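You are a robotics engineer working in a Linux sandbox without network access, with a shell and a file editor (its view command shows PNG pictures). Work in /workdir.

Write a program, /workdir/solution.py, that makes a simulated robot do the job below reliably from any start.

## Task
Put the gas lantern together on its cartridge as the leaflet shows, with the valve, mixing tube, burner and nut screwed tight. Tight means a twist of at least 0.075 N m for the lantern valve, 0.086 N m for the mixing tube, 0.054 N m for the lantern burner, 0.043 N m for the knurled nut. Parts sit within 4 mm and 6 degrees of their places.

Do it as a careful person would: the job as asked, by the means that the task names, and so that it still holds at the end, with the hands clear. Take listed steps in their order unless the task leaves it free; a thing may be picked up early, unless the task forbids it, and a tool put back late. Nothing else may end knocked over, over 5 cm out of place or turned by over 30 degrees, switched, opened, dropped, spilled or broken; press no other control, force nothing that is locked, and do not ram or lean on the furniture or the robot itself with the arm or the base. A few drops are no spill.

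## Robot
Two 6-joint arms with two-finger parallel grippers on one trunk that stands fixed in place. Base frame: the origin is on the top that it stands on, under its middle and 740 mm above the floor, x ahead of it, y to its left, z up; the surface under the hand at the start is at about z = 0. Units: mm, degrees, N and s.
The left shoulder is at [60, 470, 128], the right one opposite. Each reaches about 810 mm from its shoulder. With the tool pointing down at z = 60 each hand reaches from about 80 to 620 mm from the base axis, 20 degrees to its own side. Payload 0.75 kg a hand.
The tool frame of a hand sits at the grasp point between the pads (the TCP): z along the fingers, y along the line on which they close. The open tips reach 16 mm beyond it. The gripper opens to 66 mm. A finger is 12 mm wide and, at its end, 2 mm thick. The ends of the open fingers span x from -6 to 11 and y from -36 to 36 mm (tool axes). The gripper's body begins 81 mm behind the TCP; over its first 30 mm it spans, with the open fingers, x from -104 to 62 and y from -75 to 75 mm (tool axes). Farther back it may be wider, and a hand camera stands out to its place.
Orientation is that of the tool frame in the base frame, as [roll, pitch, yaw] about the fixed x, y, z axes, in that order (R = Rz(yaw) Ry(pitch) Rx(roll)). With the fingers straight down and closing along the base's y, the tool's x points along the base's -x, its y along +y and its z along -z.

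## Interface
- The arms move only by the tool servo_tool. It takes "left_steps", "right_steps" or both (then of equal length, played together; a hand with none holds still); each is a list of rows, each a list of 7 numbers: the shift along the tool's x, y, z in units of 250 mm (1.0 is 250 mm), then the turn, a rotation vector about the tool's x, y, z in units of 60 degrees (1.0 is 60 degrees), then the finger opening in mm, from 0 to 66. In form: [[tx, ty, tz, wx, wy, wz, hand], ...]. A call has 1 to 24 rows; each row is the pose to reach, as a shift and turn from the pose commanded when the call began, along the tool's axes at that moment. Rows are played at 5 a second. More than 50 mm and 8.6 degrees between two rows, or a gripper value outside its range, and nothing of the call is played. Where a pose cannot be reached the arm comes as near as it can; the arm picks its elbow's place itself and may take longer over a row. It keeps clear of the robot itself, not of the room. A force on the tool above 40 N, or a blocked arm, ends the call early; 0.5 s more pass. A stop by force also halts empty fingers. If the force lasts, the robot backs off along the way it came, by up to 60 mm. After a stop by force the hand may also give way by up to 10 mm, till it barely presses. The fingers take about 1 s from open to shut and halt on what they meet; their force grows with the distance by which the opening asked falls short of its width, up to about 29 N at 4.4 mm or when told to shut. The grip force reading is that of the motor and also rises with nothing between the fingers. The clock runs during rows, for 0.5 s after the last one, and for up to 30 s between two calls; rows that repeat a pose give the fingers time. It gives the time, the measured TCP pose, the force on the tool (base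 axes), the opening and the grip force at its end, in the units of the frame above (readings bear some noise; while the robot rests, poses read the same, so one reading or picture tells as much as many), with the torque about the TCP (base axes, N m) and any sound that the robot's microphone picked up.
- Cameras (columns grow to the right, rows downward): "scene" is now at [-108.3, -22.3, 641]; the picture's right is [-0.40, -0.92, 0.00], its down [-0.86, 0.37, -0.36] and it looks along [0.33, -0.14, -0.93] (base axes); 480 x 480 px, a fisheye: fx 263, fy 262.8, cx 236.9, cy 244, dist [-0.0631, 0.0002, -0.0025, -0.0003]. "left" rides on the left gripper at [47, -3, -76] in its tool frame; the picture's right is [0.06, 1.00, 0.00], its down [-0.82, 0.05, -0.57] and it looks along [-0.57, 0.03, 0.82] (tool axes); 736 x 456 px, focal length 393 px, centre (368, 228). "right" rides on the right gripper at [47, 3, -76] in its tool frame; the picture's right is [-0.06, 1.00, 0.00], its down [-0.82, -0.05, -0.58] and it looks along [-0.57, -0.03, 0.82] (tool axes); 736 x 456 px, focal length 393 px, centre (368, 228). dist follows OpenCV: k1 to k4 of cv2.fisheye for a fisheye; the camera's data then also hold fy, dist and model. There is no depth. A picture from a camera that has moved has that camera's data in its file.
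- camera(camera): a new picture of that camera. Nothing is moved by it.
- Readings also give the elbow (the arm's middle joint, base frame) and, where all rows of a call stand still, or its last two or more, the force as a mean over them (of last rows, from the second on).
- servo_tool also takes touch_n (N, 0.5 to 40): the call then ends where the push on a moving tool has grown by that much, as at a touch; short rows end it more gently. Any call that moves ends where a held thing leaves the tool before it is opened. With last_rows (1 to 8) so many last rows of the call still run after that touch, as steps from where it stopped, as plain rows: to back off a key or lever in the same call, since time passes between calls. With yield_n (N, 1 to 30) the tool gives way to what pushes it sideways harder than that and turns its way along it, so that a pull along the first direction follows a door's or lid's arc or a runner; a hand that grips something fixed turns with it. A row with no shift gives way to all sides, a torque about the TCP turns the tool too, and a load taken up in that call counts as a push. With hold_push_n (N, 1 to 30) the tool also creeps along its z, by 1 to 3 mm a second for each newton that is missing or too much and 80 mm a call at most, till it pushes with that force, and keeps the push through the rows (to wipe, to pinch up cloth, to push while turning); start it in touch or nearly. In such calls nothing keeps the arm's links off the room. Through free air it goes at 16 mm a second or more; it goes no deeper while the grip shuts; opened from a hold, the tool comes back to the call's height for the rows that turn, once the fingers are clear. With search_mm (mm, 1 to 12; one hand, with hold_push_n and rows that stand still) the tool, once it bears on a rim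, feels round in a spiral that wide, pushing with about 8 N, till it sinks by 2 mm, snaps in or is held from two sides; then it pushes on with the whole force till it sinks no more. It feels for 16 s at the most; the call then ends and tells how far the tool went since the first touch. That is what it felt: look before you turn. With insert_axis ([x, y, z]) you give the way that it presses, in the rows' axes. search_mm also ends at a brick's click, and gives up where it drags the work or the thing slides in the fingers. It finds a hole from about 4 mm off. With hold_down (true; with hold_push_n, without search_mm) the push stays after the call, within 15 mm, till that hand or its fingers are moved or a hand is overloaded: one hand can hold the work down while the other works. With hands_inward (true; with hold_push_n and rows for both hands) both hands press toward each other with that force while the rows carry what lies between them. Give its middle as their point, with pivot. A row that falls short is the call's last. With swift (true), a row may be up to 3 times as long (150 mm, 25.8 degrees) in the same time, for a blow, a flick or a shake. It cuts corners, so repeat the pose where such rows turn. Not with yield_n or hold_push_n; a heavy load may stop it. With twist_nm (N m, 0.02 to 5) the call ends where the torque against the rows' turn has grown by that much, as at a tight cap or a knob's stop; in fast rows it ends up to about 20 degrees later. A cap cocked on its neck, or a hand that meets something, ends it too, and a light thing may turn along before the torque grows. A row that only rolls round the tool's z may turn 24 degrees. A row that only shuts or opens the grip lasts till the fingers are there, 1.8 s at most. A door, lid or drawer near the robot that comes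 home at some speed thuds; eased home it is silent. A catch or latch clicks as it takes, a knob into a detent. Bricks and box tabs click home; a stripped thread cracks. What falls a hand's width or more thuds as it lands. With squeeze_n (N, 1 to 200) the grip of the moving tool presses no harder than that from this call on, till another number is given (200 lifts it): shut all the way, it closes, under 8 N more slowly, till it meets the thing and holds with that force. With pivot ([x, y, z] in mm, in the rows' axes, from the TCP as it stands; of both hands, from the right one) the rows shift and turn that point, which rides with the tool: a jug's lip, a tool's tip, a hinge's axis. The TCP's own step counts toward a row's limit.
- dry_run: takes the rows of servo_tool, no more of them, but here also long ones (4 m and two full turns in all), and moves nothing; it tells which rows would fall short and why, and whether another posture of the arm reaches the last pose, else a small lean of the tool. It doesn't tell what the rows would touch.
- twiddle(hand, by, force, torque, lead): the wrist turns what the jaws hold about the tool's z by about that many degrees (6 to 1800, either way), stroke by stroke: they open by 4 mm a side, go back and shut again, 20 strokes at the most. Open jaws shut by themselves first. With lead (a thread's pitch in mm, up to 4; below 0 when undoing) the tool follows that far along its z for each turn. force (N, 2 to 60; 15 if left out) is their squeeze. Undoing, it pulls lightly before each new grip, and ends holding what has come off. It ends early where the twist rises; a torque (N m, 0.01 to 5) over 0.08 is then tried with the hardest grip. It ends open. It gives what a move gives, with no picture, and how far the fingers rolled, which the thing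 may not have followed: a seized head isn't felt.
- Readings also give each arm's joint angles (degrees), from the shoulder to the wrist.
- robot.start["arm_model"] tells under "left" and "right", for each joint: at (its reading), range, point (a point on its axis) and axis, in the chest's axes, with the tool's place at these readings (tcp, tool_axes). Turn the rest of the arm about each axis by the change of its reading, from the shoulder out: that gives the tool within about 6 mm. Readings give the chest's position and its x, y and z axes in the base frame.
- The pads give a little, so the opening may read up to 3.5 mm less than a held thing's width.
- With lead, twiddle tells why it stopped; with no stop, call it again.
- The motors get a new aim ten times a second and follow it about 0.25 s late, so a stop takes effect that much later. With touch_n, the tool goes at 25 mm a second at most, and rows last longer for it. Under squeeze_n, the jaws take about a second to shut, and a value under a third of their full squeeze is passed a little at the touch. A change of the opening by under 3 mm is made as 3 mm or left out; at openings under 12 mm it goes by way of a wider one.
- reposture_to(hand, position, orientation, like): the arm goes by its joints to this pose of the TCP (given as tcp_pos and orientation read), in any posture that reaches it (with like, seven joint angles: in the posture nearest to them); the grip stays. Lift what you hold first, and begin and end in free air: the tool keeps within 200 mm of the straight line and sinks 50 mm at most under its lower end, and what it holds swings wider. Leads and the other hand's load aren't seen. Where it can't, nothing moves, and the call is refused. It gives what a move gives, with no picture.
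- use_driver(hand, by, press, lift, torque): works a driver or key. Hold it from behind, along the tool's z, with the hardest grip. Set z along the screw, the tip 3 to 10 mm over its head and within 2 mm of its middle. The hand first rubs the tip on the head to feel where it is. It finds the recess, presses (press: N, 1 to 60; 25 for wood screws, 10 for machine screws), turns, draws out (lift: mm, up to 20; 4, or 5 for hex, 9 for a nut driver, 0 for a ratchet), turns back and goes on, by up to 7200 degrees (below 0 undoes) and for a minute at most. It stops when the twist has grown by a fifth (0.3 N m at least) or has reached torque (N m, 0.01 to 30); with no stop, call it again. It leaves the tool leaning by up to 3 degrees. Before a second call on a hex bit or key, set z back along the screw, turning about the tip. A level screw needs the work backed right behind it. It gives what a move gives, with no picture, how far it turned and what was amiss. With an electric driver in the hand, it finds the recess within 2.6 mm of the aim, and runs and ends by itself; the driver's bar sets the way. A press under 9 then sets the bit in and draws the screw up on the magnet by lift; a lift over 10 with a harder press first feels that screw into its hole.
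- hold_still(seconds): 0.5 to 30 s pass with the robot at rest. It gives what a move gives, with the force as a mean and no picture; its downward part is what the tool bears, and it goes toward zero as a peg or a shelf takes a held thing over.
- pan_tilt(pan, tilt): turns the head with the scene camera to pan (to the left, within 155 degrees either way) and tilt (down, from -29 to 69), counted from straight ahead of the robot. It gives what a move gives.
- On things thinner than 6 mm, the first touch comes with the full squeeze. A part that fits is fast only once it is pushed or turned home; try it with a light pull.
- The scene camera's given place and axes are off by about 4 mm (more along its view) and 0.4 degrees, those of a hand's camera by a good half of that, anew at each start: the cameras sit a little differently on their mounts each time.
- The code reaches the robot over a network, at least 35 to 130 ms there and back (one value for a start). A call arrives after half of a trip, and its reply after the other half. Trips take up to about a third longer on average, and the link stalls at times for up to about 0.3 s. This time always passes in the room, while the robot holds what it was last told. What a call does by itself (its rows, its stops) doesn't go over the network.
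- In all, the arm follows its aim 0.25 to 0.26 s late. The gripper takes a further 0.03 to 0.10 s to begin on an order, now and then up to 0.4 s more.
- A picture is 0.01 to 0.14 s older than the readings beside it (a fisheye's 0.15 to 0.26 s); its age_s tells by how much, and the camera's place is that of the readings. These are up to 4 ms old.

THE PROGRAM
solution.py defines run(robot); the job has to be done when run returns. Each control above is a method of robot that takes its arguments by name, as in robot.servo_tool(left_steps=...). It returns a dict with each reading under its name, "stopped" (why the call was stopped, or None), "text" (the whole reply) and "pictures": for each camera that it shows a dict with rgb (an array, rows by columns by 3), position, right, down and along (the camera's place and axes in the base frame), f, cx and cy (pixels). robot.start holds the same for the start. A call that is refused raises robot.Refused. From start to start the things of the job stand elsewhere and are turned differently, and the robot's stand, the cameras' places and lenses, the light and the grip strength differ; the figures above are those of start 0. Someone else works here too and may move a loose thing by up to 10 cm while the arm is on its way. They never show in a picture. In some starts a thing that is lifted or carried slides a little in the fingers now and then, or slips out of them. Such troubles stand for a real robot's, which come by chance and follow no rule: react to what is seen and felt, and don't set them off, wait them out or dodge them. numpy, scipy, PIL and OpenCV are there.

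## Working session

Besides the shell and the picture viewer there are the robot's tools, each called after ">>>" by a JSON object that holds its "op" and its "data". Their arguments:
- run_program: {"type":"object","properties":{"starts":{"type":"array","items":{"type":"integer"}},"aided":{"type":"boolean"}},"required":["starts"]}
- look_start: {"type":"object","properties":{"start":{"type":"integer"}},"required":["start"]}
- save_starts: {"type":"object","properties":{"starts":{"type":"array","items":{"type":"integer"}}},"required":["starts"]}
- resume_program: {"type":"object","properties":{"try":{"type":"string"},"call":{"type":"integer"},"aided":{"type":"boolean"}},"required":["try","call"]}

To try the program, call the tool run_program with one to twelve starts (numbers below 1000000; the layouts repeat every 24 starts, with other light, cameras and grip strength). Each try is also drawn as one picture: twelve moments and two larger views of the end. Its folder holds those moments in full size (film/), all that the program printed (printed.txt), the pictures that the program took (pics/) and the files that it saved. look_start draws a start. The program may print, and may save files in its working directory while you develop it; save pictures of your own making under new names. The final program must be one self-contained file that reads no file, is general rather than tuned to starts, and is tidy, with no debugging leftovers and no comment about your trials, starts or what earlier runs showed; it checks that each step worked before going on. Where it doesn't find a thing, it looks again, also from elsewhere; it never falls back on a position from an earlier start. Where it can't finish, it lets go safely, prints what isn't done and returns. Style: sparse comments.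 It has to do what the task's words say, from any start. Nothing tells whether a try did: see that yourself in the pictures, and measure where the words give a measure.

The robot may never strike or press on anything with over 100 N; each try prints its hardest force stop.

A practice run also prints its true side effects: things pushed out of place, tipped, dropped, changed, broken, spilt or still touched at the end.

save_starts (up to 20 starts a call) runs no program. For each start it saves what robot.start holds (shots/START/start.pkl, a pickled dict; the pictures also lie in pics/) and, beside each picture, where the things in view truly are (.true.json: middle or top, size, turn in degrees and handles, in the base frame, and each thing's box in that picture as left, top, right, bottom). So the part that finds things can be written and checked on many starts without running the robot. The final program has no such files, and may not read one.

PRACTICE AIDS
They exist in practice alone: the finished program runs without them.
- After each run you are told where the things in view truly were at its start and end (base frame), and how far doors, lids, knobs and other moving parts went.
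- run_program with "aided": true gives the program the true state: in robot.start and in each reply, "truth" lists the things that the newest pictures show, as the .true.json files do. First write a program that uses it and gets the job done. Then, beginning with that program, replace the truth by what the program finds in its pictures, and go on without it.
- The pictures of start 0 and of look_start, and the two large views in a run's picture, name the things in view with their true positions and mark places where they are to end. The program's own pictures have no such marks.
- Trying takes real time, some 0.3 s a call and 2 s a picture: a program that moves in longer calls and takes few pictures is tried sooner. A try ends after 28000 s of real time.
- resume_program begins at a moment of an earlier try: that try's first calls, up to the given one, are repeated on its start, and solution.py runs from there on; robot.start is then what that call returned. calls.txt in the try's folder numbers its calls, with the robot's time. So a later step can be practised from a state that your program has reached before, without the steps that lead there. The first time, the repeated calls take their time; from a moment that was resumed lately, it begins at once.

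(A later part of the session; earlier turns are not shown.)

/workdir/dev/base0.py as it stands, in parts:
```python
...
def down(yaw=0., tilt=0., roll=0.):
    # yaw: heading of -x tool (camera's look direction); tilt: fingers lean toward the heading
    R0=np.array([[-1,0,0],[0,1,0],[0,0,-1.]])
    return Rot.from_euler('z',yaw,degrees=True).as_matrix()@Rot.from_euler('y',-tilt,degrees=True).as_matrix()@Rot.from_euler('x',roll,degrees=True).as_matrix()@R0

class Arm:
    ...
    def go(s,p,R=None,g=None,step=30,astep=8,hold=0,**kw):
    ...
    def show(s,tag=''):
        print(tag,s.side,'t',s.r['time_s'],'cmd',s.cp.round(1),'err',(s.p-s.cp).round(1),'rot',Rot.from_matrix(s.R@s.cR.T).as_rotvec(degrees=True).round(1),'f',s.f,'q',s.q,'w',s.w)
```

View /workdir/pics/a.png

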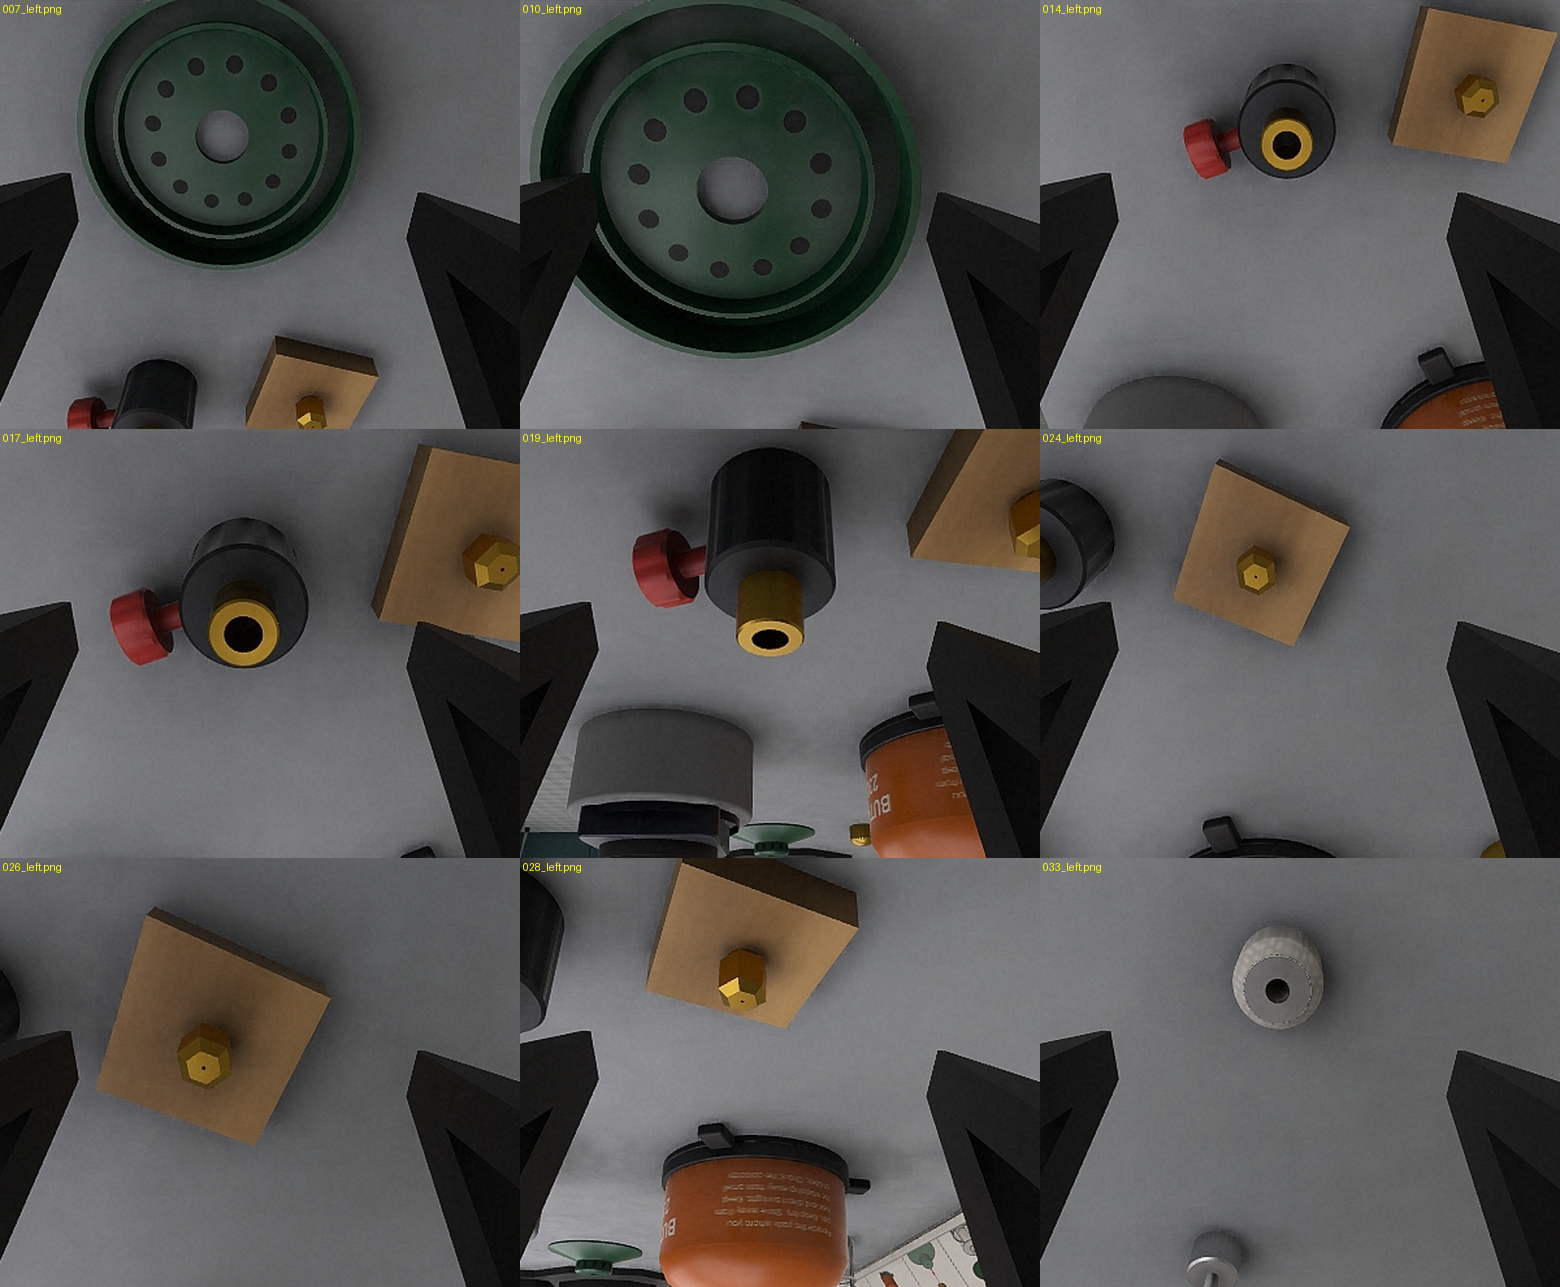

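View /workdir/pics/b.png

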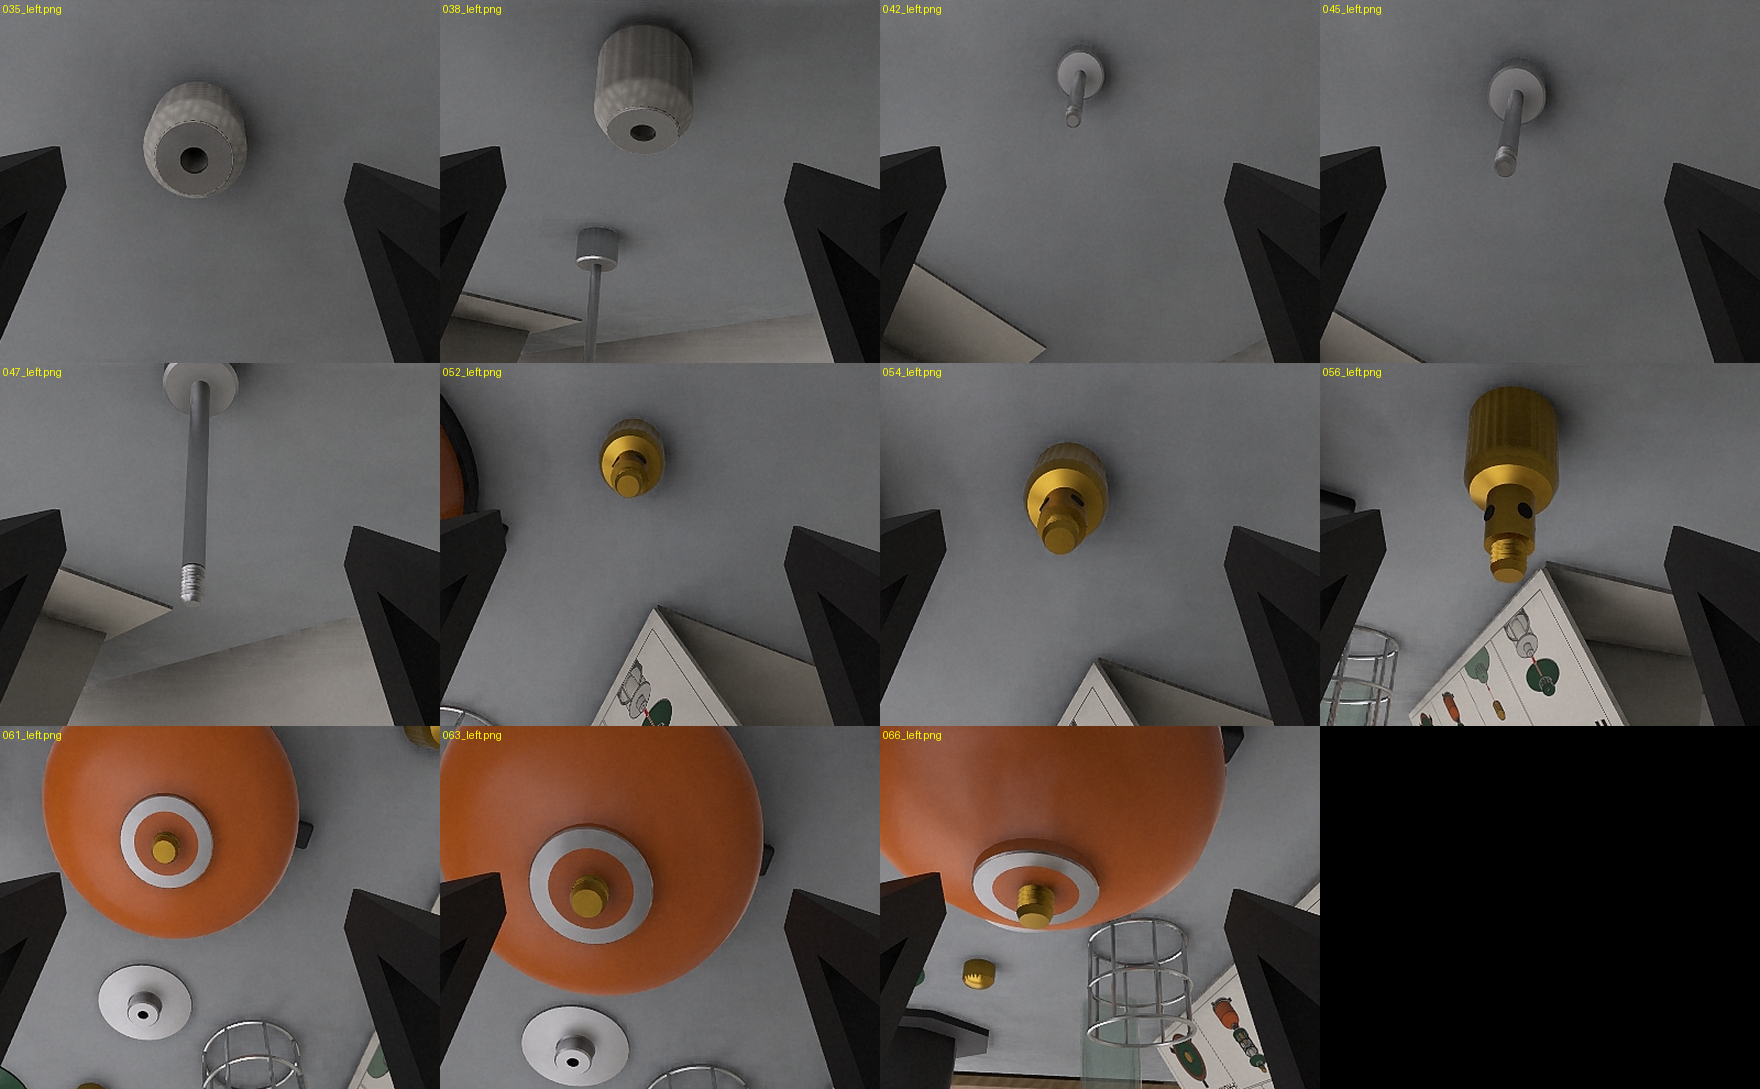

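View /workdir/pics/c.png

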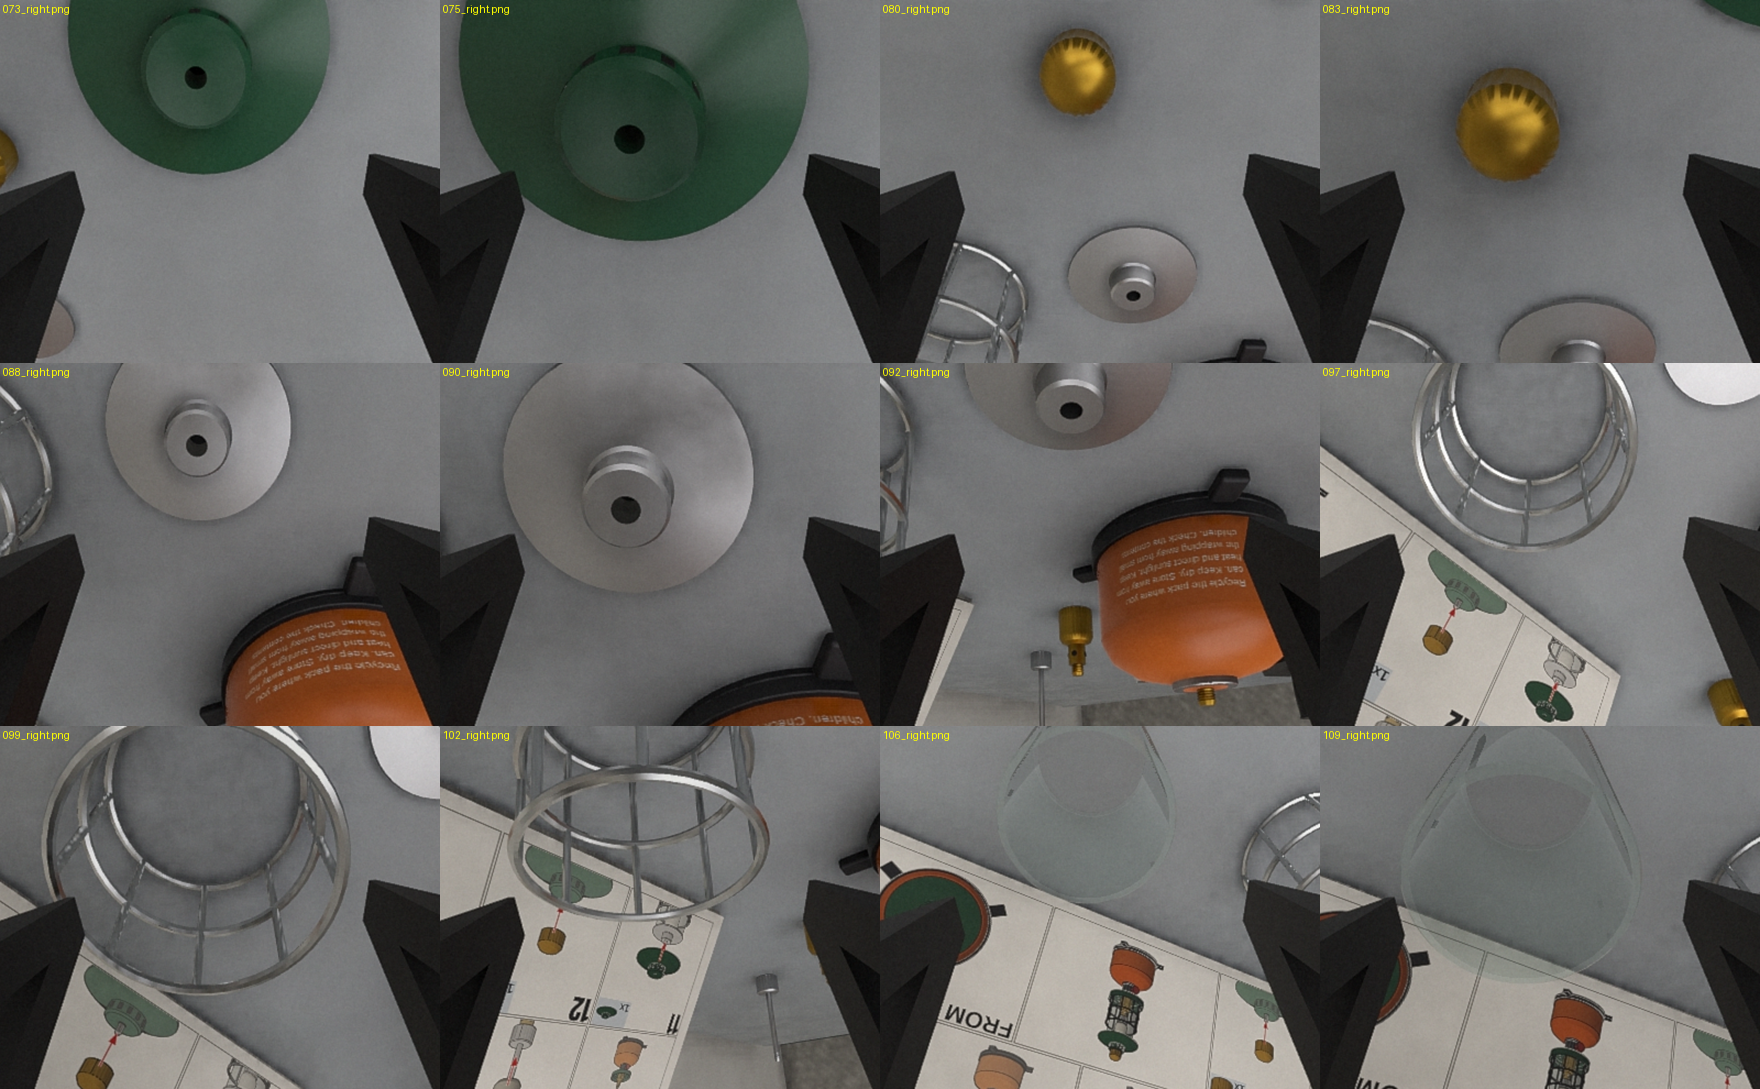

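```bash
cd /workdir; cat > dev/e4.py <<'EOF'
LOG=[]
def snap(robot,a,tag):
    r=robot.camera(camera=a.side); p=r['pictures'][a.side]
    LOG.append(dict(tag=tag,side=a.side,pic=p,read={k:v for k,v in a.r.items() if k not in('pictures','truth','text')},cp=a.cp.copy(),cR=a.cR.copy()))
def run(robot):
    rng=np.random.default_rng(1)
    A={'left':Arm(robot,'left'),'right':Arm(robot,'right')}
    T={t['name']:t for t in robot.start['truth']}
    A['left'].go([250,300,280]); A['right'].go([250,-300,280])
    for side in ('left','right'):
        a=A[side]; sg=1 if side=='left' else -1; sh=np.array([60,470*sg])
        c=np.array(T['gas cartridge']['centre'])
        d=c[:2]-sh; hd=np.degrees(np.arctan2(d[1],d[0]))
        a.go([c[0],c[1],260],down(hd))
        # same pose from different directions
        for dv in ([0,0,40],[0,0,-40],[40,0,0],[-40,0,0],[0,40,0],[0,-40,0]):
            p=np.array([c[0],c[1]+sg*40,190.])
            a.go(p+dv,down(hd)); a.go(p,down(hd),hold=2); a.show('rep'); snap(robot,a,'rep')
        for k,(dh,dt,dr) in enumerate(((20,0,0),(-20,0,0),(0,10,0),(0,-10,0),(0,0,10),(0,0,-10))):
            a.go(p,down(hd+dh,dt,dr)); a.go(p,down(hd),hold=2); a.show('rot'); snap(robot,a,'rot')
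        for h in (-150,-100,-50,0,50,100,150):
            a.go([c[0],c[1],200],down(hd+h),hold=2); a.show('yaw'); snap(robot,a,'yaw')
        a.go([c[0],c[1],200],down(hd))
        for z in (130,160,200,240,280,320):
            a.go([c[0],c[1],z],down(hd),hold=2); a.show('z'); snap(robot,a,'z')
        for k in range(14):
            p=np.array([rng.uniform(110,280),sg*rng.uniform(30,330),rng.uniform(130,280)])
            d=c[:2]-p[:2]; h=np.degrees(np.arctan2(d[1],d[0]))+rng.uniform(-15,15)
            a.go([p[0],p[1],max(p[2],a.cp[2])]); a.go(p,down(h,rng.uniform(-10,25),rng.uniform(-10,10)),hold=2); a.show('rand'); snap(robot,a,'rand')
        a.go([250,300*sg,280],down(0))
    pickle.dump(dict(log=LOG,truth=T,model=robot.start['arm_model'],start={k:v for k,v in robot.start.items() if k!='pictures'}),open('log.pkl','wb'))
EOF
cat dev/base0.py dev/e4.py > solution.py
```

```text
(no output)
```

>>> {"op": "run_program", "data": {"starts": [21,0,5], "aided": true}}

```text
start 21: the program ran to its end; ended at 246 s after 216 calls; force stops 0; side effects: none; picture: runs/007_start21/film.png
truly, at the start (base frame, mm): globe seat middle [80.0, 293.0, 8.0], turned -64.0 degrees; mesh mantle middle [295.0, 290.0, 15.0], turned -59.0 degrees; wire guard middle [263.0, -171.0, 36.0], turned -87.0 degrees; glass globe middle [281.0, -306.0, 50.0], turned -86.0 degrees; heat shield middle [175.0, -139.0, 7.0], turned -90.0 degrees; lantern hood middle [55.0, -270.0, 13.0], turned -95.0 degrees; lantern valve middle [55.0, 177.0, 22.0], turned -71.0 degrees; mixing tube middle [281.0, 71.0, 28.0], turned -99.0 degrees; lantern burner middle [383.0, 183.0, 47.0], turned -107.0 degrees; knurled nut middle [149.0, -241.0, 10.0], turned -85.0 degrees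; lantern leaflet middle [447.0, -197.0, 133.0], turned -84.0 degrees; gas cartridge middle [178.0, 0.0, 48.0], turned -90.0 degrees; jet holder middle [128.0, 188.0, 6.0], turned -99.0 degrees
truly, at the end (base frame, mm): gas jet middle [128.0, 188.0, 15.0], turned -99.0 degrees; globe seat middle [80.0, 293.0, 8.0], turned -64.0 degrees; mesh mantle middle [295.0, 290.0, 15.0], turned -59.0 degrees; wire guard middle [263.0, -171.0, 36.0], turned -87.0 degrees; glass globe middle [281.0, -306.0, 50.0], turned -86.0 degrees; heat shield middle [175.0, -139.0, 7.0], turned -90.0 degrees; lantern hood middle [55.0, -270.0, 13.0], turned -95.0 degrees; lantern valve middle [55.0, 177.0, 22.0], turned -71.0 degrees; mixing tube middle [281.0, 71.0, 28.0], turned -99.0 degrees; lantern burner middle [383.0, 183.0, 47.0], turned -107.0 degrees; knurled nut middle [149.0, -241.0, 10.0], turned -85.0 degrees; lantern leaflet middle [447.0, -197.0, 133.0], turned -84.0 degrees; jet holder middle [128.0, 188.0, 6.0], turned -99.0 degrees; gas cartridge middle [178.0, 0.0, 48.0], turned -90.0 degrees
3 -10.7  -7.5] q [ 76.2  34.4   0.   28.6  -0.9 117.4  -0.2] w 65.9
z right t 193.7 cmd [178.   0. 320.] err [ -0.2  -0.6 -28.3] rot [-0.3 -0.8 -0. ] f [-0.8 -4.4 -2.6] q [ 76.3  40.    0.   15.   -1.  125.1  -0.3] w 65.9
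rand right t 197.6 cmd [251.3 -48.8 253.8] err [ -0.3   2.9 -40. ] rot [-1.8 -0.2 -0.1] f [2.1 8.1 2.6] q [ 65.4  19.4   0.   66.4   0.9  91.3 -70.7] w 65.9
rand right t 200.5 cmd [227.5 -83.6 189.4] err [  2.3  -0.9 -22.6] rot [ 0.2 -0.9 -0.1] f [1.  1.  2.4] q [ 67.4  12.1   0.   86.   -2.6  81.  -38. ] w 65.9
rand right t 204.2 cmd [ 128.  -219.9  187.1] err [  0.1  -0.4 -29.5] rot [-0.9 -0.7  0.5] f [0.8 4.3 1.7] q [ 7.480e+01 -2.540e+01  0.000e+00  1.293e+02 -1.000e-01  6.390e+01
 -9.600e+00] w 65.9
rand right t 207.4 cmd [ 257.4 -219.6  251.5] err [ -0.9  -3.4 -27.8] rot [ 0.1 -0.3 -0.4] f [-4.  -3.1 -3.7] q [ 49.1 -15.    0.  107.6   3.8  77.  -55.7] w 65.9
rand right t 210.5 cmd [ 279.3 -103.   168.5] err [ -0.1  -4.  -26.8] rot [-0.1 -0.5 -0.3] f [-4.  -6.7 -2.8] q [ 58.4  17.4   0.   83.3   1.   84.3 -63.1] w 65.9
rand right t 213.2 cmd [228.6 -68.6 186.4] err [  0.3  -0.1 -36.4] rot [-1.6 -0.1  0. ] f [3.4 6.8 1.6] q [ 62.4  12.1   0.   90.1  10.9  72.4 -64.4] w 65.9
rand right t 217.4 cmd [ 209.7 -281.9  239. ] err [  1.   -0.2 -28.4] rot [-0.3 -0.3  0.2] f [3.9 2.9 1.8] q [ 50.  -26.3   0.  119.    1.5  81.4 -42.7] w 65.9
rand right t 221.5 cmd [128.7 -91.  172.6] err [ -0.4  -0.5 -25.8] rot [ 0.1 -1.1  0.5] f [-0.1  1.4  2.5] q [79.7  5.5  0.  98.9  0.  74.  23.2] w 65.9
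rand right t 226.4 cmd [ 275.2 -262.4  248.7] err [ -1.8  -2.1 -27. ] rot [-0.2 -0.6 -0.1] f [-4.  -3.2 -3.9] q [ 36.3  -8.2   0.  101.4  11.4  93.2 -82.6] w 65.9
rand right t 229.7 cmd [ 227.2 -180.1  141.6] err [  1.2   0.2 -21.9] rot [ 0.4 -1.   0. ] f [ 0.7 -0.1  1.9] q [ 64.6  -3.    0.  115.2  -8.8  64.4 -37. ] w 65.9
rand right t 232.5 cmd [ 196.  -265.5  174.3] err [  0.4   0.3 -29.1] rot [-0.7 -0.5 -0.1] f [1.6 4.  1.8] q [ 56.2 -26.2   0.  132.    0.2  63.6 -45.4] w 65.9
rand right t 236.2 cmd [ 274.  -150.5  174.3] err [  0.8  -2.7 -26.7] rot [-0.  -0.4 -0.3] f [-2.5 -5.3 -1.5] q [ 58.2   9.9   0.   93.1  -4.5  82.9 -73.5] w 65.9
rand right t 240.1 cmd [ 141.9 -147.7  164.8] err [  0.9   0.2 -32.9] rot [-1.3 -0.6  0. ] f [1.2 5.6 1.2] q [ 70.2  -1.9   0.  111.5   9.6  70.9 -19.9] w 65.9
rand right t 242.9 cmd [ 216.3 -238.1  208.2] err [  0.1  -2.8 -30.5] rot [-0.5  0.1 -0.6] f [-0.8 -2.  -3.4] q [ 49.4 -12.2   0.  113.6   8.7  82.5 -45.2] w 65.9

start 0: the program ran to its end; ended at 257 s after 216 calls; force stops 0; side effects: none; picture: runs/007_start0/film.png
truly, at the start (base frame, mm): globe seat middle [1.0, 225.0, 8.0], turned -90.0 degrees; mesh mantle middle [272.0, 276.0, 15.0], turned -87.0 degrees; wire guard middle [267.0, -214.0, 36.0], turned -82.0 degrees; glass globe middle [265.0, -318.0, 50.0], turned -88.0 degrees; heat shield middle [125.0, -134.0, 7.0], turned -90.0 degrees; lantern hood middle [150.0, -314.0, 13.0], turned -77.0 degrees; lantern valve middle [93.0, 201.0, 22.0], turned -87.0 degrees; mixing tube middle [265.0, 188.0, 28.0], turned -87.0 degrees; lantern burner middle [356.0, 257.0, 47.0], turned -89.0 degrees; knurled nut middle [13.0, -180.0, 10.0], turned -110.0 degrees; gas cartridge middle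 [178.0, 0.0, 48.0], turned -90.0 degrees; lantern leaflet middle [433.0, -369.0, 133.0], turned -89.0 degrees; jet holder middle [169.0, 204.0, 6.0], turned -77.0 degrees
truly, at the end (base frame, mm): gas jet middle [169.0, 204.0, 15.0], turned -77.0 degrees; globe seat middle [1.0, 225.0, 8.0], turned -90.0 degrees; mesh mantle middle [272.0, 276.0, 15.0], turned -87.0 degrees; wire guard middle [267.0, -214.0, 36.0], turned -82.0 degrees; glass globe middle [265.0, -318.0, 50.0], turned -88.0 degrees; heat shield middle [125.0, -134.0, 7.0], turned -90.0 degrees; lantern hood middle [150.0, -314.0, 13.0], turned -77.0 degrees; lantern valve middle [93.0, 201.0, 22.0], turned -87.0 degrees; mixing tube middle [265.0, 188.0, 28.0], turned -87.0 degrees; lantern burner middle [356.0, 257.0, 47.0], turned -89.0 degrees; knurled nut middle [13.0, -180.0, 10.0], turned -110.0 degrees; lantern leaflet middle [433.0, -369.0, 133.0], turned -89.0 degrees; jet holder middle [169.0, 204.0, 6.0], turned -77.0 degrees; gas cartridge middle [178.0, 0.0, 48.0], turned -90.0 degrees
 [-1.8 -9.8 -6.8] q [ 7.620e+01  3.410e+01  0.000e+00  2.830e+01 -7.000e-01  1.174e+02
  1.000e-01] w 66.0
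z right t 202.3 cmd [178.   0. 320.] err [ -0.9  -1.  -25.5] rot [ 0.1 -0.7 -0.1] f [-0.1 -4.  -2. ] q [ 76.2  39.8   0.   14.9  -0.8 125.1   0. ] w 66.0
rand right t 206.4 cmd [251.3 -48.8 253.8] err [  0.5   2.1 -38.1] rot [-1.2  0.3 -0.1] f [3.4 7.3 2.7] q [ 65.   19.1   0.   66.6   1.5  91.1 -71. ] w 66.0
rand right t 209.4 cmd [227.5 -83.6 189.4] err [  1.   -0.6 -21.4] rot [ 0.6 -0.6  0.1] f [0.5 1.2 2.5] q [ 67.4  11.8   0.   86.2  -2.1  80.9 -38.2] w 66.0
rand right t 213.3 cmd [ 128.  -219.9  187.1] err [ -0.1  -0.2 -30.1] rot [-0.5 -0.3  0.4] f [0.6 4.1 1.9] q [ 74.4 -25.5   0.  129.5   0.6  63.5 -10.1] w 66.0
rand right t 216.7 cmd [ 257.4 -219.6  251.5] err [ -0.5  -3.3 -26.9] rot [ 0.7 -0.4 -0.4] f [-2.8 -2.8 -3. ] q [ 48.8 -15.3   0.  107.7   4.2  76.8 -56. ] w 66.0
rand right t 219.9 cmd [ 279.3 -103.   168.5] err [ -0.1  -3.1 -26.3] rot [ 0.4 -0.4 -0.3] f [-3.7 -5.9 -2. ] q [ 58.3  17.3   0.   83.4   1.3  83.9 -63.3] w 66.0
rand right t 222.8 cmd [228.6 -68.6 186.4] err [ -0.    0.7 -36.8] rot [-1.2  0.  -0. ] f [2.8 6.8 1.5] q [ 62.4  12.    0.   90.4  11.2  71.8 -64.5] w 66.0
rand right t 227.2 cmd [ 209.7 -281.9  239. ] err [  0.4  -0.3 -29.9] rot [ 0.2 -0.   0.2] f [3.5 3.2 2.9] q [ 49.7 -26.5   0.  119.5   2.   80.9 -43. ] w 66.0
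rand right t 231.5 cmd [128.7 -91.  172.6] err [ -0.7   0.7 -23.5] rot [ 0.7 -0.7  0.2] f [-0.2  0.9  3.9] q [79.6  5.2  0.  98.8  0.5 73.8 23.2] w 66.0
rand right t 236.5 cmd [ 275.2 -262.4  248.7] err [ -2.6  -2.3 -27.7] rot [ 0.4 -0.4 -0.2] f [-4.8 -2.5 -2. ] q [ 35.9  -8.4   0.  102.   12.   92.8 -83. ] w 66.0
rand right t 239.9 cmd [ 227.2 -180.1  141.6] err [  1.1   0.8 -22.2] rot [ 0.9 -0.3  0.1] f [1.  0.1 2.8] q [ 64.2  -2.9   0.  115.2  -7.9  64.2 -37.7] w 66.0
rand right t 243.0 cmd [ 196.  -265.5  174.3] err [ -0.   -0.3 -29.2] rot [-0.6 -0.2 -0.1] f [2.9 4.6 1. ] q [ 55.8 -26.3   0.  132.2   0.7  63.7 -46. ] w 66.0
rand right t 246.8 cmd [ 274.  -150.5  174.3] err [ -0.8  -2.8 -26. ] rot [ 0.7 -0.5 -0.3] f [-2.5 -4.8 -1.1] q [ 58.3   9.3   0.   93.7  -4.3  82.2 -73.4] w 66.0
rand right t 250.9 cmd [ 141.9 -147.7  164.8] err [ -0.2   0.2 -32.7] rot [-0.7 -0.4  0.5] f [1.7 6.3 0.4] q [ 70.1  -2.2   0.  111.9  10.1  70.5 -20.6] w 66.0
rand right t 253.9 cmd [ 216.3 -238.1  208.2] err [  0.4  -2.  -32.7] rot [-0.2  0.3 -0.5] f [-0.5 -1.  -2.4] q [ 49.2 -12.1   0.  113.9   9.2  82.  -45.7] w 66.0

start 5: the program ran to its end; ended at 256 s after 216 calls; force stops 0; side effects: none; picture: runs/007_start5/film.png
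truly, at the start (base frame, mm): globe seat middle [82.0, 300.0, 8.0], turned -119.0 degrees; mesh mantle middle [266.0, 235.0, 15.0], turned -106.0 degrees; wire guard middle [339.0, -54.0, 36.0], turned -78.0 degrees; glass globe middle [293.0, -321.0, 50.0], turned -91.0 degrees; heat shield middle [198.0, -135.0, 7.0], turned -58.0 degrees; lantern hood middle [63.0, -281.0, 13.0], turned -106.0 degrees; lantern valve middle [75.0, 143.0, 22.0], turned -70.0 degrees; mixing tube middle [350.0, 43.0, 28.0], turned -98.0 degrees; lantern burner middle [380.0, 151.0, 47.0], turned -103.0 degrees; knurled nut middle [48.0, -114.0, 10.0], turned -75.0 degrees; gas cartridge middle [178.0, 0.0, 48.0], turned -90.0 degrees; lantern leaflet middle [500.0, -277.0, 133.0], turned -91.0 degrees; jet holder middle [164.0, 181.0, 6.0], turned -117.0 degrees
truly, at the end (base frame, mm): gas jet middle [164.0, 181.0, 15.0], turned -117.0 degrees; globe seat middle [82.0, 300.0, 8.0], turned -119.0 degrees; mesh mantle middle [266.0, 235.0, 15.0], turned -106.0 degrees; wire guard middle [339.0, -54.0, 36.0], turned -78.0 degrees; glass globe middle [293.0, -321.0, 50.0], turned -91.0 degrees; heat shield middle [198.0, -135.0, 7.0], turned -58.0 degrees; lantern hood middle [63.0, -281.0, 13.0], turned -106.0 degrees; lantern valve middle [75.0, 143.0, 22.0], turned -70.0 degrees; mixing tube middle [350.0, 43.0, 28.0], turned -98.0 degrees; lantern burner middle [380.0, 151.0, 47.0], turned -103.0 degrees; knurled nut middle [48.0, -114.0, 10.0], turned -75.0 degrees; jet holder middle [164.0, 181.0, 6.0], turned -117.0 degrees; lantern leaflet middle [500.0, -277.0, 133.0], turned -91.0 degrees; gas cartridge middle [178.0, 0.0, 48.0], turned -90.0 degrees
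 [ -2.7 -10.6  -6.2] q [ 7.610e+01  3.450e+01  0.000e+00  2.770e+01 -6.000e-01  1.178e+02
  1.000e-01] w 66.0
z right t 201.3 cmd [178.   0. 320.] err [  0.   -1.4 -25.8] rot [ 0.1 -0.5 -0.2] f [-2.  -5.4 -2.1] q [ 76.1  39.5   0.   15.5  -0.6 124.8   0. ] w 66.0
rand right t 205.3 cmd [251.3 -48.8 253.8] err [  0.5   1.3 -39.5] rot [-1.3  0.2 -0.1] f [4.4 8.5 4.2] q [ 65.   18.9   0.   67.    1.3  90.8 -71. ] w 66.0
rand right t 208.3 cmd [227.5 -83.6 189.4] err [  1.   -1.2 -22.8] rot [ 0.3 -0.4  0.2] f [0.8 0.2 2.5] q [ 67.4  11.9   0.   86.3  -2.1  80.9 -38.4] w 66.0
rand right t 212.1 cmd [ 128.  -219.9  187.1] err [  0.8   0.4 -30.6] rot [-0.5 -0.6  0.5] f [0.1 4.8 1.6] q [ 74.5 -25.3   0.  129.4   0.3  63.4 -10.1] w 66.0
rand right t 215.6 cmd [ 257.4 -219.6  251.5] err [ -1.7  -2.3 -28.1] rot [ 0.4 -0.2 -0.3] f [-2.1 -3.4 -3. ] q [ 49.2 -15.1   0.  107.8   4.1  76.8 -55.7] w 66.0
rand right t 218.8 cmd [ 279.3 -103.   168.5] err [ -0.7  -1.6 -25. ] rot [ 0.2 -0.3 -0.5] f [-3.5 -6.2 -1.4] q [ 58.5  17.6   0.   82.7   1.3  84.5 -62.9] w 66.0
rand right t 221.6 cmd [228.6 -68.6 186.4] err [  0.2  -0.1 -38. ] rot [-1.3  0.3  0.1] f [2.6 7.1 2. ] q [ 62.2  12.1   0.   90.5  11.4  71.9 -64.8] w 66.0
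rand right t 226.0 cmd [ 209.7 -281.9  239. ] err [  0.2  -0.9 -29.7] rot [-0.   0.2  0.3] f [3.8 3.5 2.2] q [ 49.6 -26.4   0.  119.3   2.1  81.3 -43.1] w 66.0
rand right t 230.4 cmd [128.7 -91.  172.6] err [  0.3  -1.  -23.6] rot [ 0.4 -0.7  0.5] f [0.  0.7 2.6] q [79.4  5.1  0.  98.9  0.5 74.  22.8] w 66.0
rand right t 235.5 cmd [ 275.2 -262.4  248.7] err [ -1.7  -2.2 -28. ] rot [ 0.4 -0.7 -0. ] f [-4.2 -2.5 -3.6] q [ 36.   -8.4   0.  102.   11.8  92.6 -83.1] w 66.0
rand right t 238.9 cmd [ 227.2 -180.1  141.6] err [  0.6   1.2 -24.2] rot [ 0.8 -0.5  0.2] f [1.5 1.1 2.1] q [ 64.4  -2.8   0.  115.4  -8.1  63.9 -37.5] w 66.0
rand right t 241.9 cmd [ 196.  -265.5  174.3] err [ -0.    1.  -30.1] rot [-0.4  0.  -0. ] f [1.8 3.8 1.5] q [ 55.7 -26.1   0.  132.1   1.   63.5 -46.1] w 66.0
rand right t 245.8 cmd [ 274.  -150.5  174.3] err [ -0.9  -1.6 -27. ] rot [ 0.6 -0.3 -0.3] f [-3.4 -4.8 -1.7] q [ 58.3   9.6   0.   93.5  -4.1  82.3 -73.5] w 66.0
rand right t 249.8 cmd [ 141.9 -147.7  164.8] err [ -0.7   0.8 -33.4] rot [-0.9 -0.2  0.5] f [2.  5.7 0.4] q [ 70.1  -1.9   0.  111.7  10.2  70.6 -20.6] w 66.0
rand right t 252.8 cmd [ 216.3 -238.1  208.2] err [  0.1  -0.6 -33.6] rot [-0.2  0.4 -0.3] f [ 0.1  1.5 -1.4] q [ 49.4 -11.8   0.  113.8   9.2  81.8 -45.6] w 66.0
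```

```bash
cd /workdir; ls runs; ls runs/007*
```

```text
002_start1
004_start21
005_start21
006_start21
007_start0
007_start21
007_start5
runs/007_start0:
calls.txt
film
film.png
log.pkl
pics
printed.txt
solution.py

runs/007_start21:
calls.txt
film
film.png
log.pkl
pics
printed.txt
solution.py

runs/007_start5:
calls.txt
film
film.png
log.pkl
pics
printed.txt
solution.py
```

```bash
cd /workdir; ls dev runs; head -24 runs/007_start21/printed.txt | cut -c1-200; cat > dev/k1.py <<'EOF'
import pickle,numpy as np
from scipy.spatial.transform import Rotation as Rot
np.set_printoptions(suppress=True,precision=2,linewidth=200)
def rpy(o): return Rot.from_euler('xyz', o, degrees=True).as_matrix()
for run in ('007_start21','007_start0'):
  D=pickle.load(open(f'runs/{run}/log.pkl','rb'))
  for side in ('left','right'):
    m=D['model'][side]; idx=[0,1,3,4,5,6]
    def fk(q):
        R=np.eye(3); t=np.zeros(3); pts=[];ax=[]
        for j in idx:
            a=np.array(m['axis'][j]); a/=np.linalg.norm(a); p=np.array(m['point'][j])
            pts.append(R@p+t); ax.append(R@a)
            Rj=Rot.from_rotvec(a*(q[j]-m['at'][j]),degrees=True).as_matrix()
            t=t+R@(p-Rj@p); R=R@Rj
        return R@np.array(m['tcp'])+t+[0,0,128], R@np.array(m['tool_axes']).T,pts,ax
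    z=fk(np.zeros(7)); print(side,z[0],z[1].ravel()); print(np.array(z[2]).ravel(),np.array(z[3]).ravel())
    E=[]
    for l in D['log']:
        if l['side']!=side: continue
        r=l['read']; p,R,_,_=fk(r[side+'_joint angles'])
        Rr=rpy(r[side+'_orientation']); pr=np.array(r[side+'_tcp_pos']); pic=l['pic']
        Rc=np.stack([pic['right'],pic['down'],pic['along']],1)
        E.append(np.r_[p-pr,Rot.from_matrix(R@Rr.T).as_rotvec(degrees=True),Rr.T@(pic['position']-pr),Rot.from_matrix(Rr.T@Rc).as_rotvec(degrees=True),pic['f']])
    print(np.mean(E,0));print(np.std(E,0))
EOF
python3 dev/k1.py
```

```text
dev:
base0.py
e1.py
e2.py
e3.py
e4.py
sheet.py

runs:
002_start1
004_start21
005_start21
006_start21
007_start0
007_start21
007_start5
rep left t 9.3 cmd [178.  40. 190.] err [-0.8 -1.9 -8.7] rot [ 1.2 -0.1  0. ] f [ 2.4 -8.4  1.6] q [75.  18.5  0.  73.9 -0.5 88.7 -0.9] w 65.9
rep left t 11.7 cmd [178.  40. 190.] err [ -0.3  -0.2 -10.9] rot [ 1.4 -0.1  0. ] f [-1.3 -0.3 -3.5] q [74.9 18.4  0.  74.5 -0.5 88.4 -1. ] w 65.9
rep left t 14.2 cmd [178.  40. 190.] err [ 2.5 -2.7 -9.5] rot [ 1.1 -0.   0. ] f [ 3.4 -9.4  2.1] q [74.6 18.8  0.  73.5 -0.4 88.8 -1.4] w 65.9
rep left t 16.7 cmd [178.  40. 190.] err [-2.5  1.3 -0.1] rot [ 0.  -0.4  0. ] f [-2.3  5.3 -2.7] q [75.1 16.8  0.  74.8 -0.4 88.3 -0.8] w 65.9
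rep left t 19.2 cmd [178.  40. 190.] err [-1.1  3.9  2.4] rot [-0.3 -0.6  0. ] f [-1.8  6.9 -2.9] q [74.9 16.1  0.  75.4 -0.5 88.2 -1.1] w 65.9
rep left t 21.6 cmd [178.  40. 190.] err [ -1.2  -1.6 -10.4] rot [ 1.4 -0.2  0.1] f [ 2.4 -9.   1.2] q [75.1 18.6  0.  74.2 -0.5 88.6 -0.8] w 65.9
rot left t 24.5 cmd [178.  40. 190.] err [ -0.1  -1.5 -10.2] rot [ 1.2 -0.2  0.5] f [ 1.6 -5.8  0.7] q [75.  18.5  0.  74.3 -0.5 88.4 -0.5] w 65.9
rot left t 27.4 cmd [178.  40. 190.] err [-0.7 -1.1 -9.4] rot [ 1.2 -0.1 -0.4] f [ 0.9 -3.4 -0.4] q [75.  18.4  0.  74.2 -0.4 88.5 -1.3] w 65.9
rot left t 29.9 cmd [178.  40. 190.] err [-0.4  2.5  3.3] rot [-0.5 -0.5 -0.1] f [-1.1  8.4 -3.1] q [74.8 16.3  0.  74.8 -0.4 88.3 -1.2] w 65.9
rot left t 32.4 cmd [178.  40. 190.] err [ 0.3 -1.3 -9.2] rot [ 1.4 -0.4 -0.3] f [ 2.2 -8.3  2. ] q [75.  18.6  0.  73.8 -0.8 88.9 -1.2] w 65.9
rot left t 34.9 cmd [178.  40. 190.] err [ -1.   -0.9 -11.1] rot [ 1.6 -0.5  0.1] f [-0.2 -1.4 -3.3] q [75.2 18.5  0.  74.4 -0.9 88.5 -0.5] w 65.9
rot left t 37.5 cmd [178.  40. 190.] err [ 0.1 -0.6 -9.6] rot [1.3 0.  0.1] f [ 1.1 -1.5 -2.3] q [74.8 18.4  0.  74.2 -0.3 88.8 -1. ] w 65.9
yaw left t 42.4 cmd [178.  -0. 200.] err [0.9 2.2 2.3] rot [-0.1 -0.4  0.3] f [-1.9  8.5 -4.3] q [  75.9   25.6    0.    58.8   -0.4   95.3 -149.8] w 65.9
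yaw left t 44.9 cmd [178.   0. 200.] err [0.9 1.2 3.2] rot [-0.3 -0.4 -0.2] f [-0.2  3.   0.4] q [  75.9   25.7    0.    58.5   -0.4   95.4 -100.2] w 65.9
yaw left t 47.4 cmd [178.   0. 200.] err [0.2 1.  3.2] rot [-0.4 -0.5 -0.4] f [0.6 0.1 0.5] q [ 76.   25.7   0.   58.5  -0.4  95.4 -50.4] w 65.9
yaw left t 49.9 cmd [178.   0. 200.] err [0.2 0.9 3. ] rot [-0.3 -0.5 -0.2] f [ 0.6 -2.7  1.8] q [76.  25.8  0.  58.5 -0.4 95.4 -0.1] w 65.9
yaw left t 52.4 cmd [178.   0. 200.] err [0.1 0.9 2.4] rot [-0.3 -0.5  0. ] f [-0.2 -0.3  1. ] q [76.1 25.8  0.  58.5 -0.4 95.4 50.1] w 65.9
yaw left t 54.8 cmd [178.   0. 200.] err [0.1 1.  2.1] rot [-0.2 -0.5 -0.1] f [-0.1 -0.6  1. ] q [ 76.1  25.8   0.   58.5  -0.4  95.4 100. ] w 65.9
yaw left t 57.3 cmd [178.   0. 200.] err [0.  1.3 2.4] rot [-0.  -0.5 -0.4] f [-1.4  5.2 -2.5] q [ 76.1  25.8   0.   58.4  -0.4  95.5 149.7] w 65.9
z left t 63.4 cmd [178.   0. 130.] err [-0.1  0.2  4.8] rot [-0.3 -0.7  0. ] f [ 0.7 -3.3  2.3] q [76.1 26.   0.  71.1 -0.6 82.4  0.2] w 65.9
z left t 64.7 cmd [178.  -0. 160.] err [ 0.8  2.3 -4.6] rot [ 0.6 -0.5  0.1] f [-1.4  4.7 -2.3] q [76.  26.   0.  67.2 -0.6 87.4  0.2] w 65.9
z left t 66.1 cmd [178.  -0. 200.] err [ 0.5  2.6 -4.3] rot [ 0.6 -0.4  0.2] f [-2.5  6.  -4.6] q [76.  25.9  0.  59.5 -0.5 95.   0.2] w 65.9
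z left t 67.6 cmd [178.  -0. 240.] err [0.4 2.7 3.1] rot [-0.3 -0.6  0.2] f [-1.9  9.7 -4.7] q [ 76.   27.3   0.   48.1  -0.5 104.2   0.2] w 65.9
z left t 69.1 cmd [178.  -0. 280.] err [-0.6  2.4  4.7] rot [-0.3 -0.6  0.2] f [-2.7 10.8 -7.2] q [ 76.1  33.3   0.   29.2  -0.5 117.1   0.2] w 65.9
left [119.56 469.97 927.67] [ 1.  0. -0. -0.  1.  0.  0. -0.  1.]
[ 60.   470.   -48.    60.   470.     0.   119.61 470.01 300.04 119.59 470.02 500.01 119.61 469.98 599.95 119.61 470.03 704.66] [ 0.  0. -1. -0.  1.  0. -0.  1.  0. -0.  0. -1.  0.  1.  0. -0. -0. -1.]
[ -0.05  -0.01   0.01   0.    -0.     0.02  47.54  -2.47 -76.15 -28.1  -26.44  83.69 392.8 ]
[0.23 0.19 0.3  0.05 0.04 0.05 0.37 0.38 0.2  0.05 0.04 0.03 0.  ]
right [ 119.45 -470.04  927.77] [ 1. -0. -0.  0.  1.  0.  0. -0.  1.]
[  60.   -470.    -48.     60.   -470.      0.    119.5  -470.    300.08  119.5  -469.95  500.08  119.55 -469.98  600.06  119.5  -469.99  704.76] [ 0.  0.  1.  0.  1.  0.  0.  1. -0. -0.  0.  1.  0.  1. -0. -0.  0.  1.]
[  0.08  -0.03   0.06  -0.     0.    -0.    46.84   3.12 -77.09 -26.85 -28.57  90.25 392.8 ]
[0.25 0.2  0.26 0.05 0.03 0.05 0.27 0.24 0.15 0.03 0.04 0.03 0.  ]
left [119.46 469.99 927.77] [ 1.  0. -0. -0.  1.  0.  0. -0.  1.]
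[ 60.   470.   -48.    60.   470.     0.   119.49 470.02 300.03 119.48 470.02 500.09 119.5  469.94 600.05 119.47 470.03 704.76] [ 0.  0. -1. -0.  1.  0. -0.  1.  0.  0.  0. -1. -0.  1.  0.  0. -0. -1.]
[ -0.05   0.04   0.04  -0.01   0.     0.01  46.81  -2.24 -76.09 -28.09 -26.47  83.59 392.8 ]
[0.24 0.2  0.27 0.07 0.03 0.04 0.34 0.43 0.17 0.03 0.04 0.03 0.  ]
right [ 119.49 -469.91  927.68] [ 1. -0. -0.  0.  1. -0.  0.  0.  1.]
[  60.   -470.    -48.     60.   -470.      0.    119.56 -470.06  300.04  119.57 -470.01  500.04  119.61 -469.98  599.97  119.62 -470.    704.68] [ 0.  0.  1.  0.  1.  0.  0.  1.  0.  0.  0.  1. -0.  1.  0.  0. -0.  1.]
[ -0.16  -0.05  -0.09  -0.02   0.01  -0.01  46.68   2.76 -76.98 -26.85 -28.5   90.21 392.8 ]
[0.26 0.17 0.32 0.05 0.04 0.05 0.23 0.24 0.18 0.05 0.04 0.03 0.  ]
```

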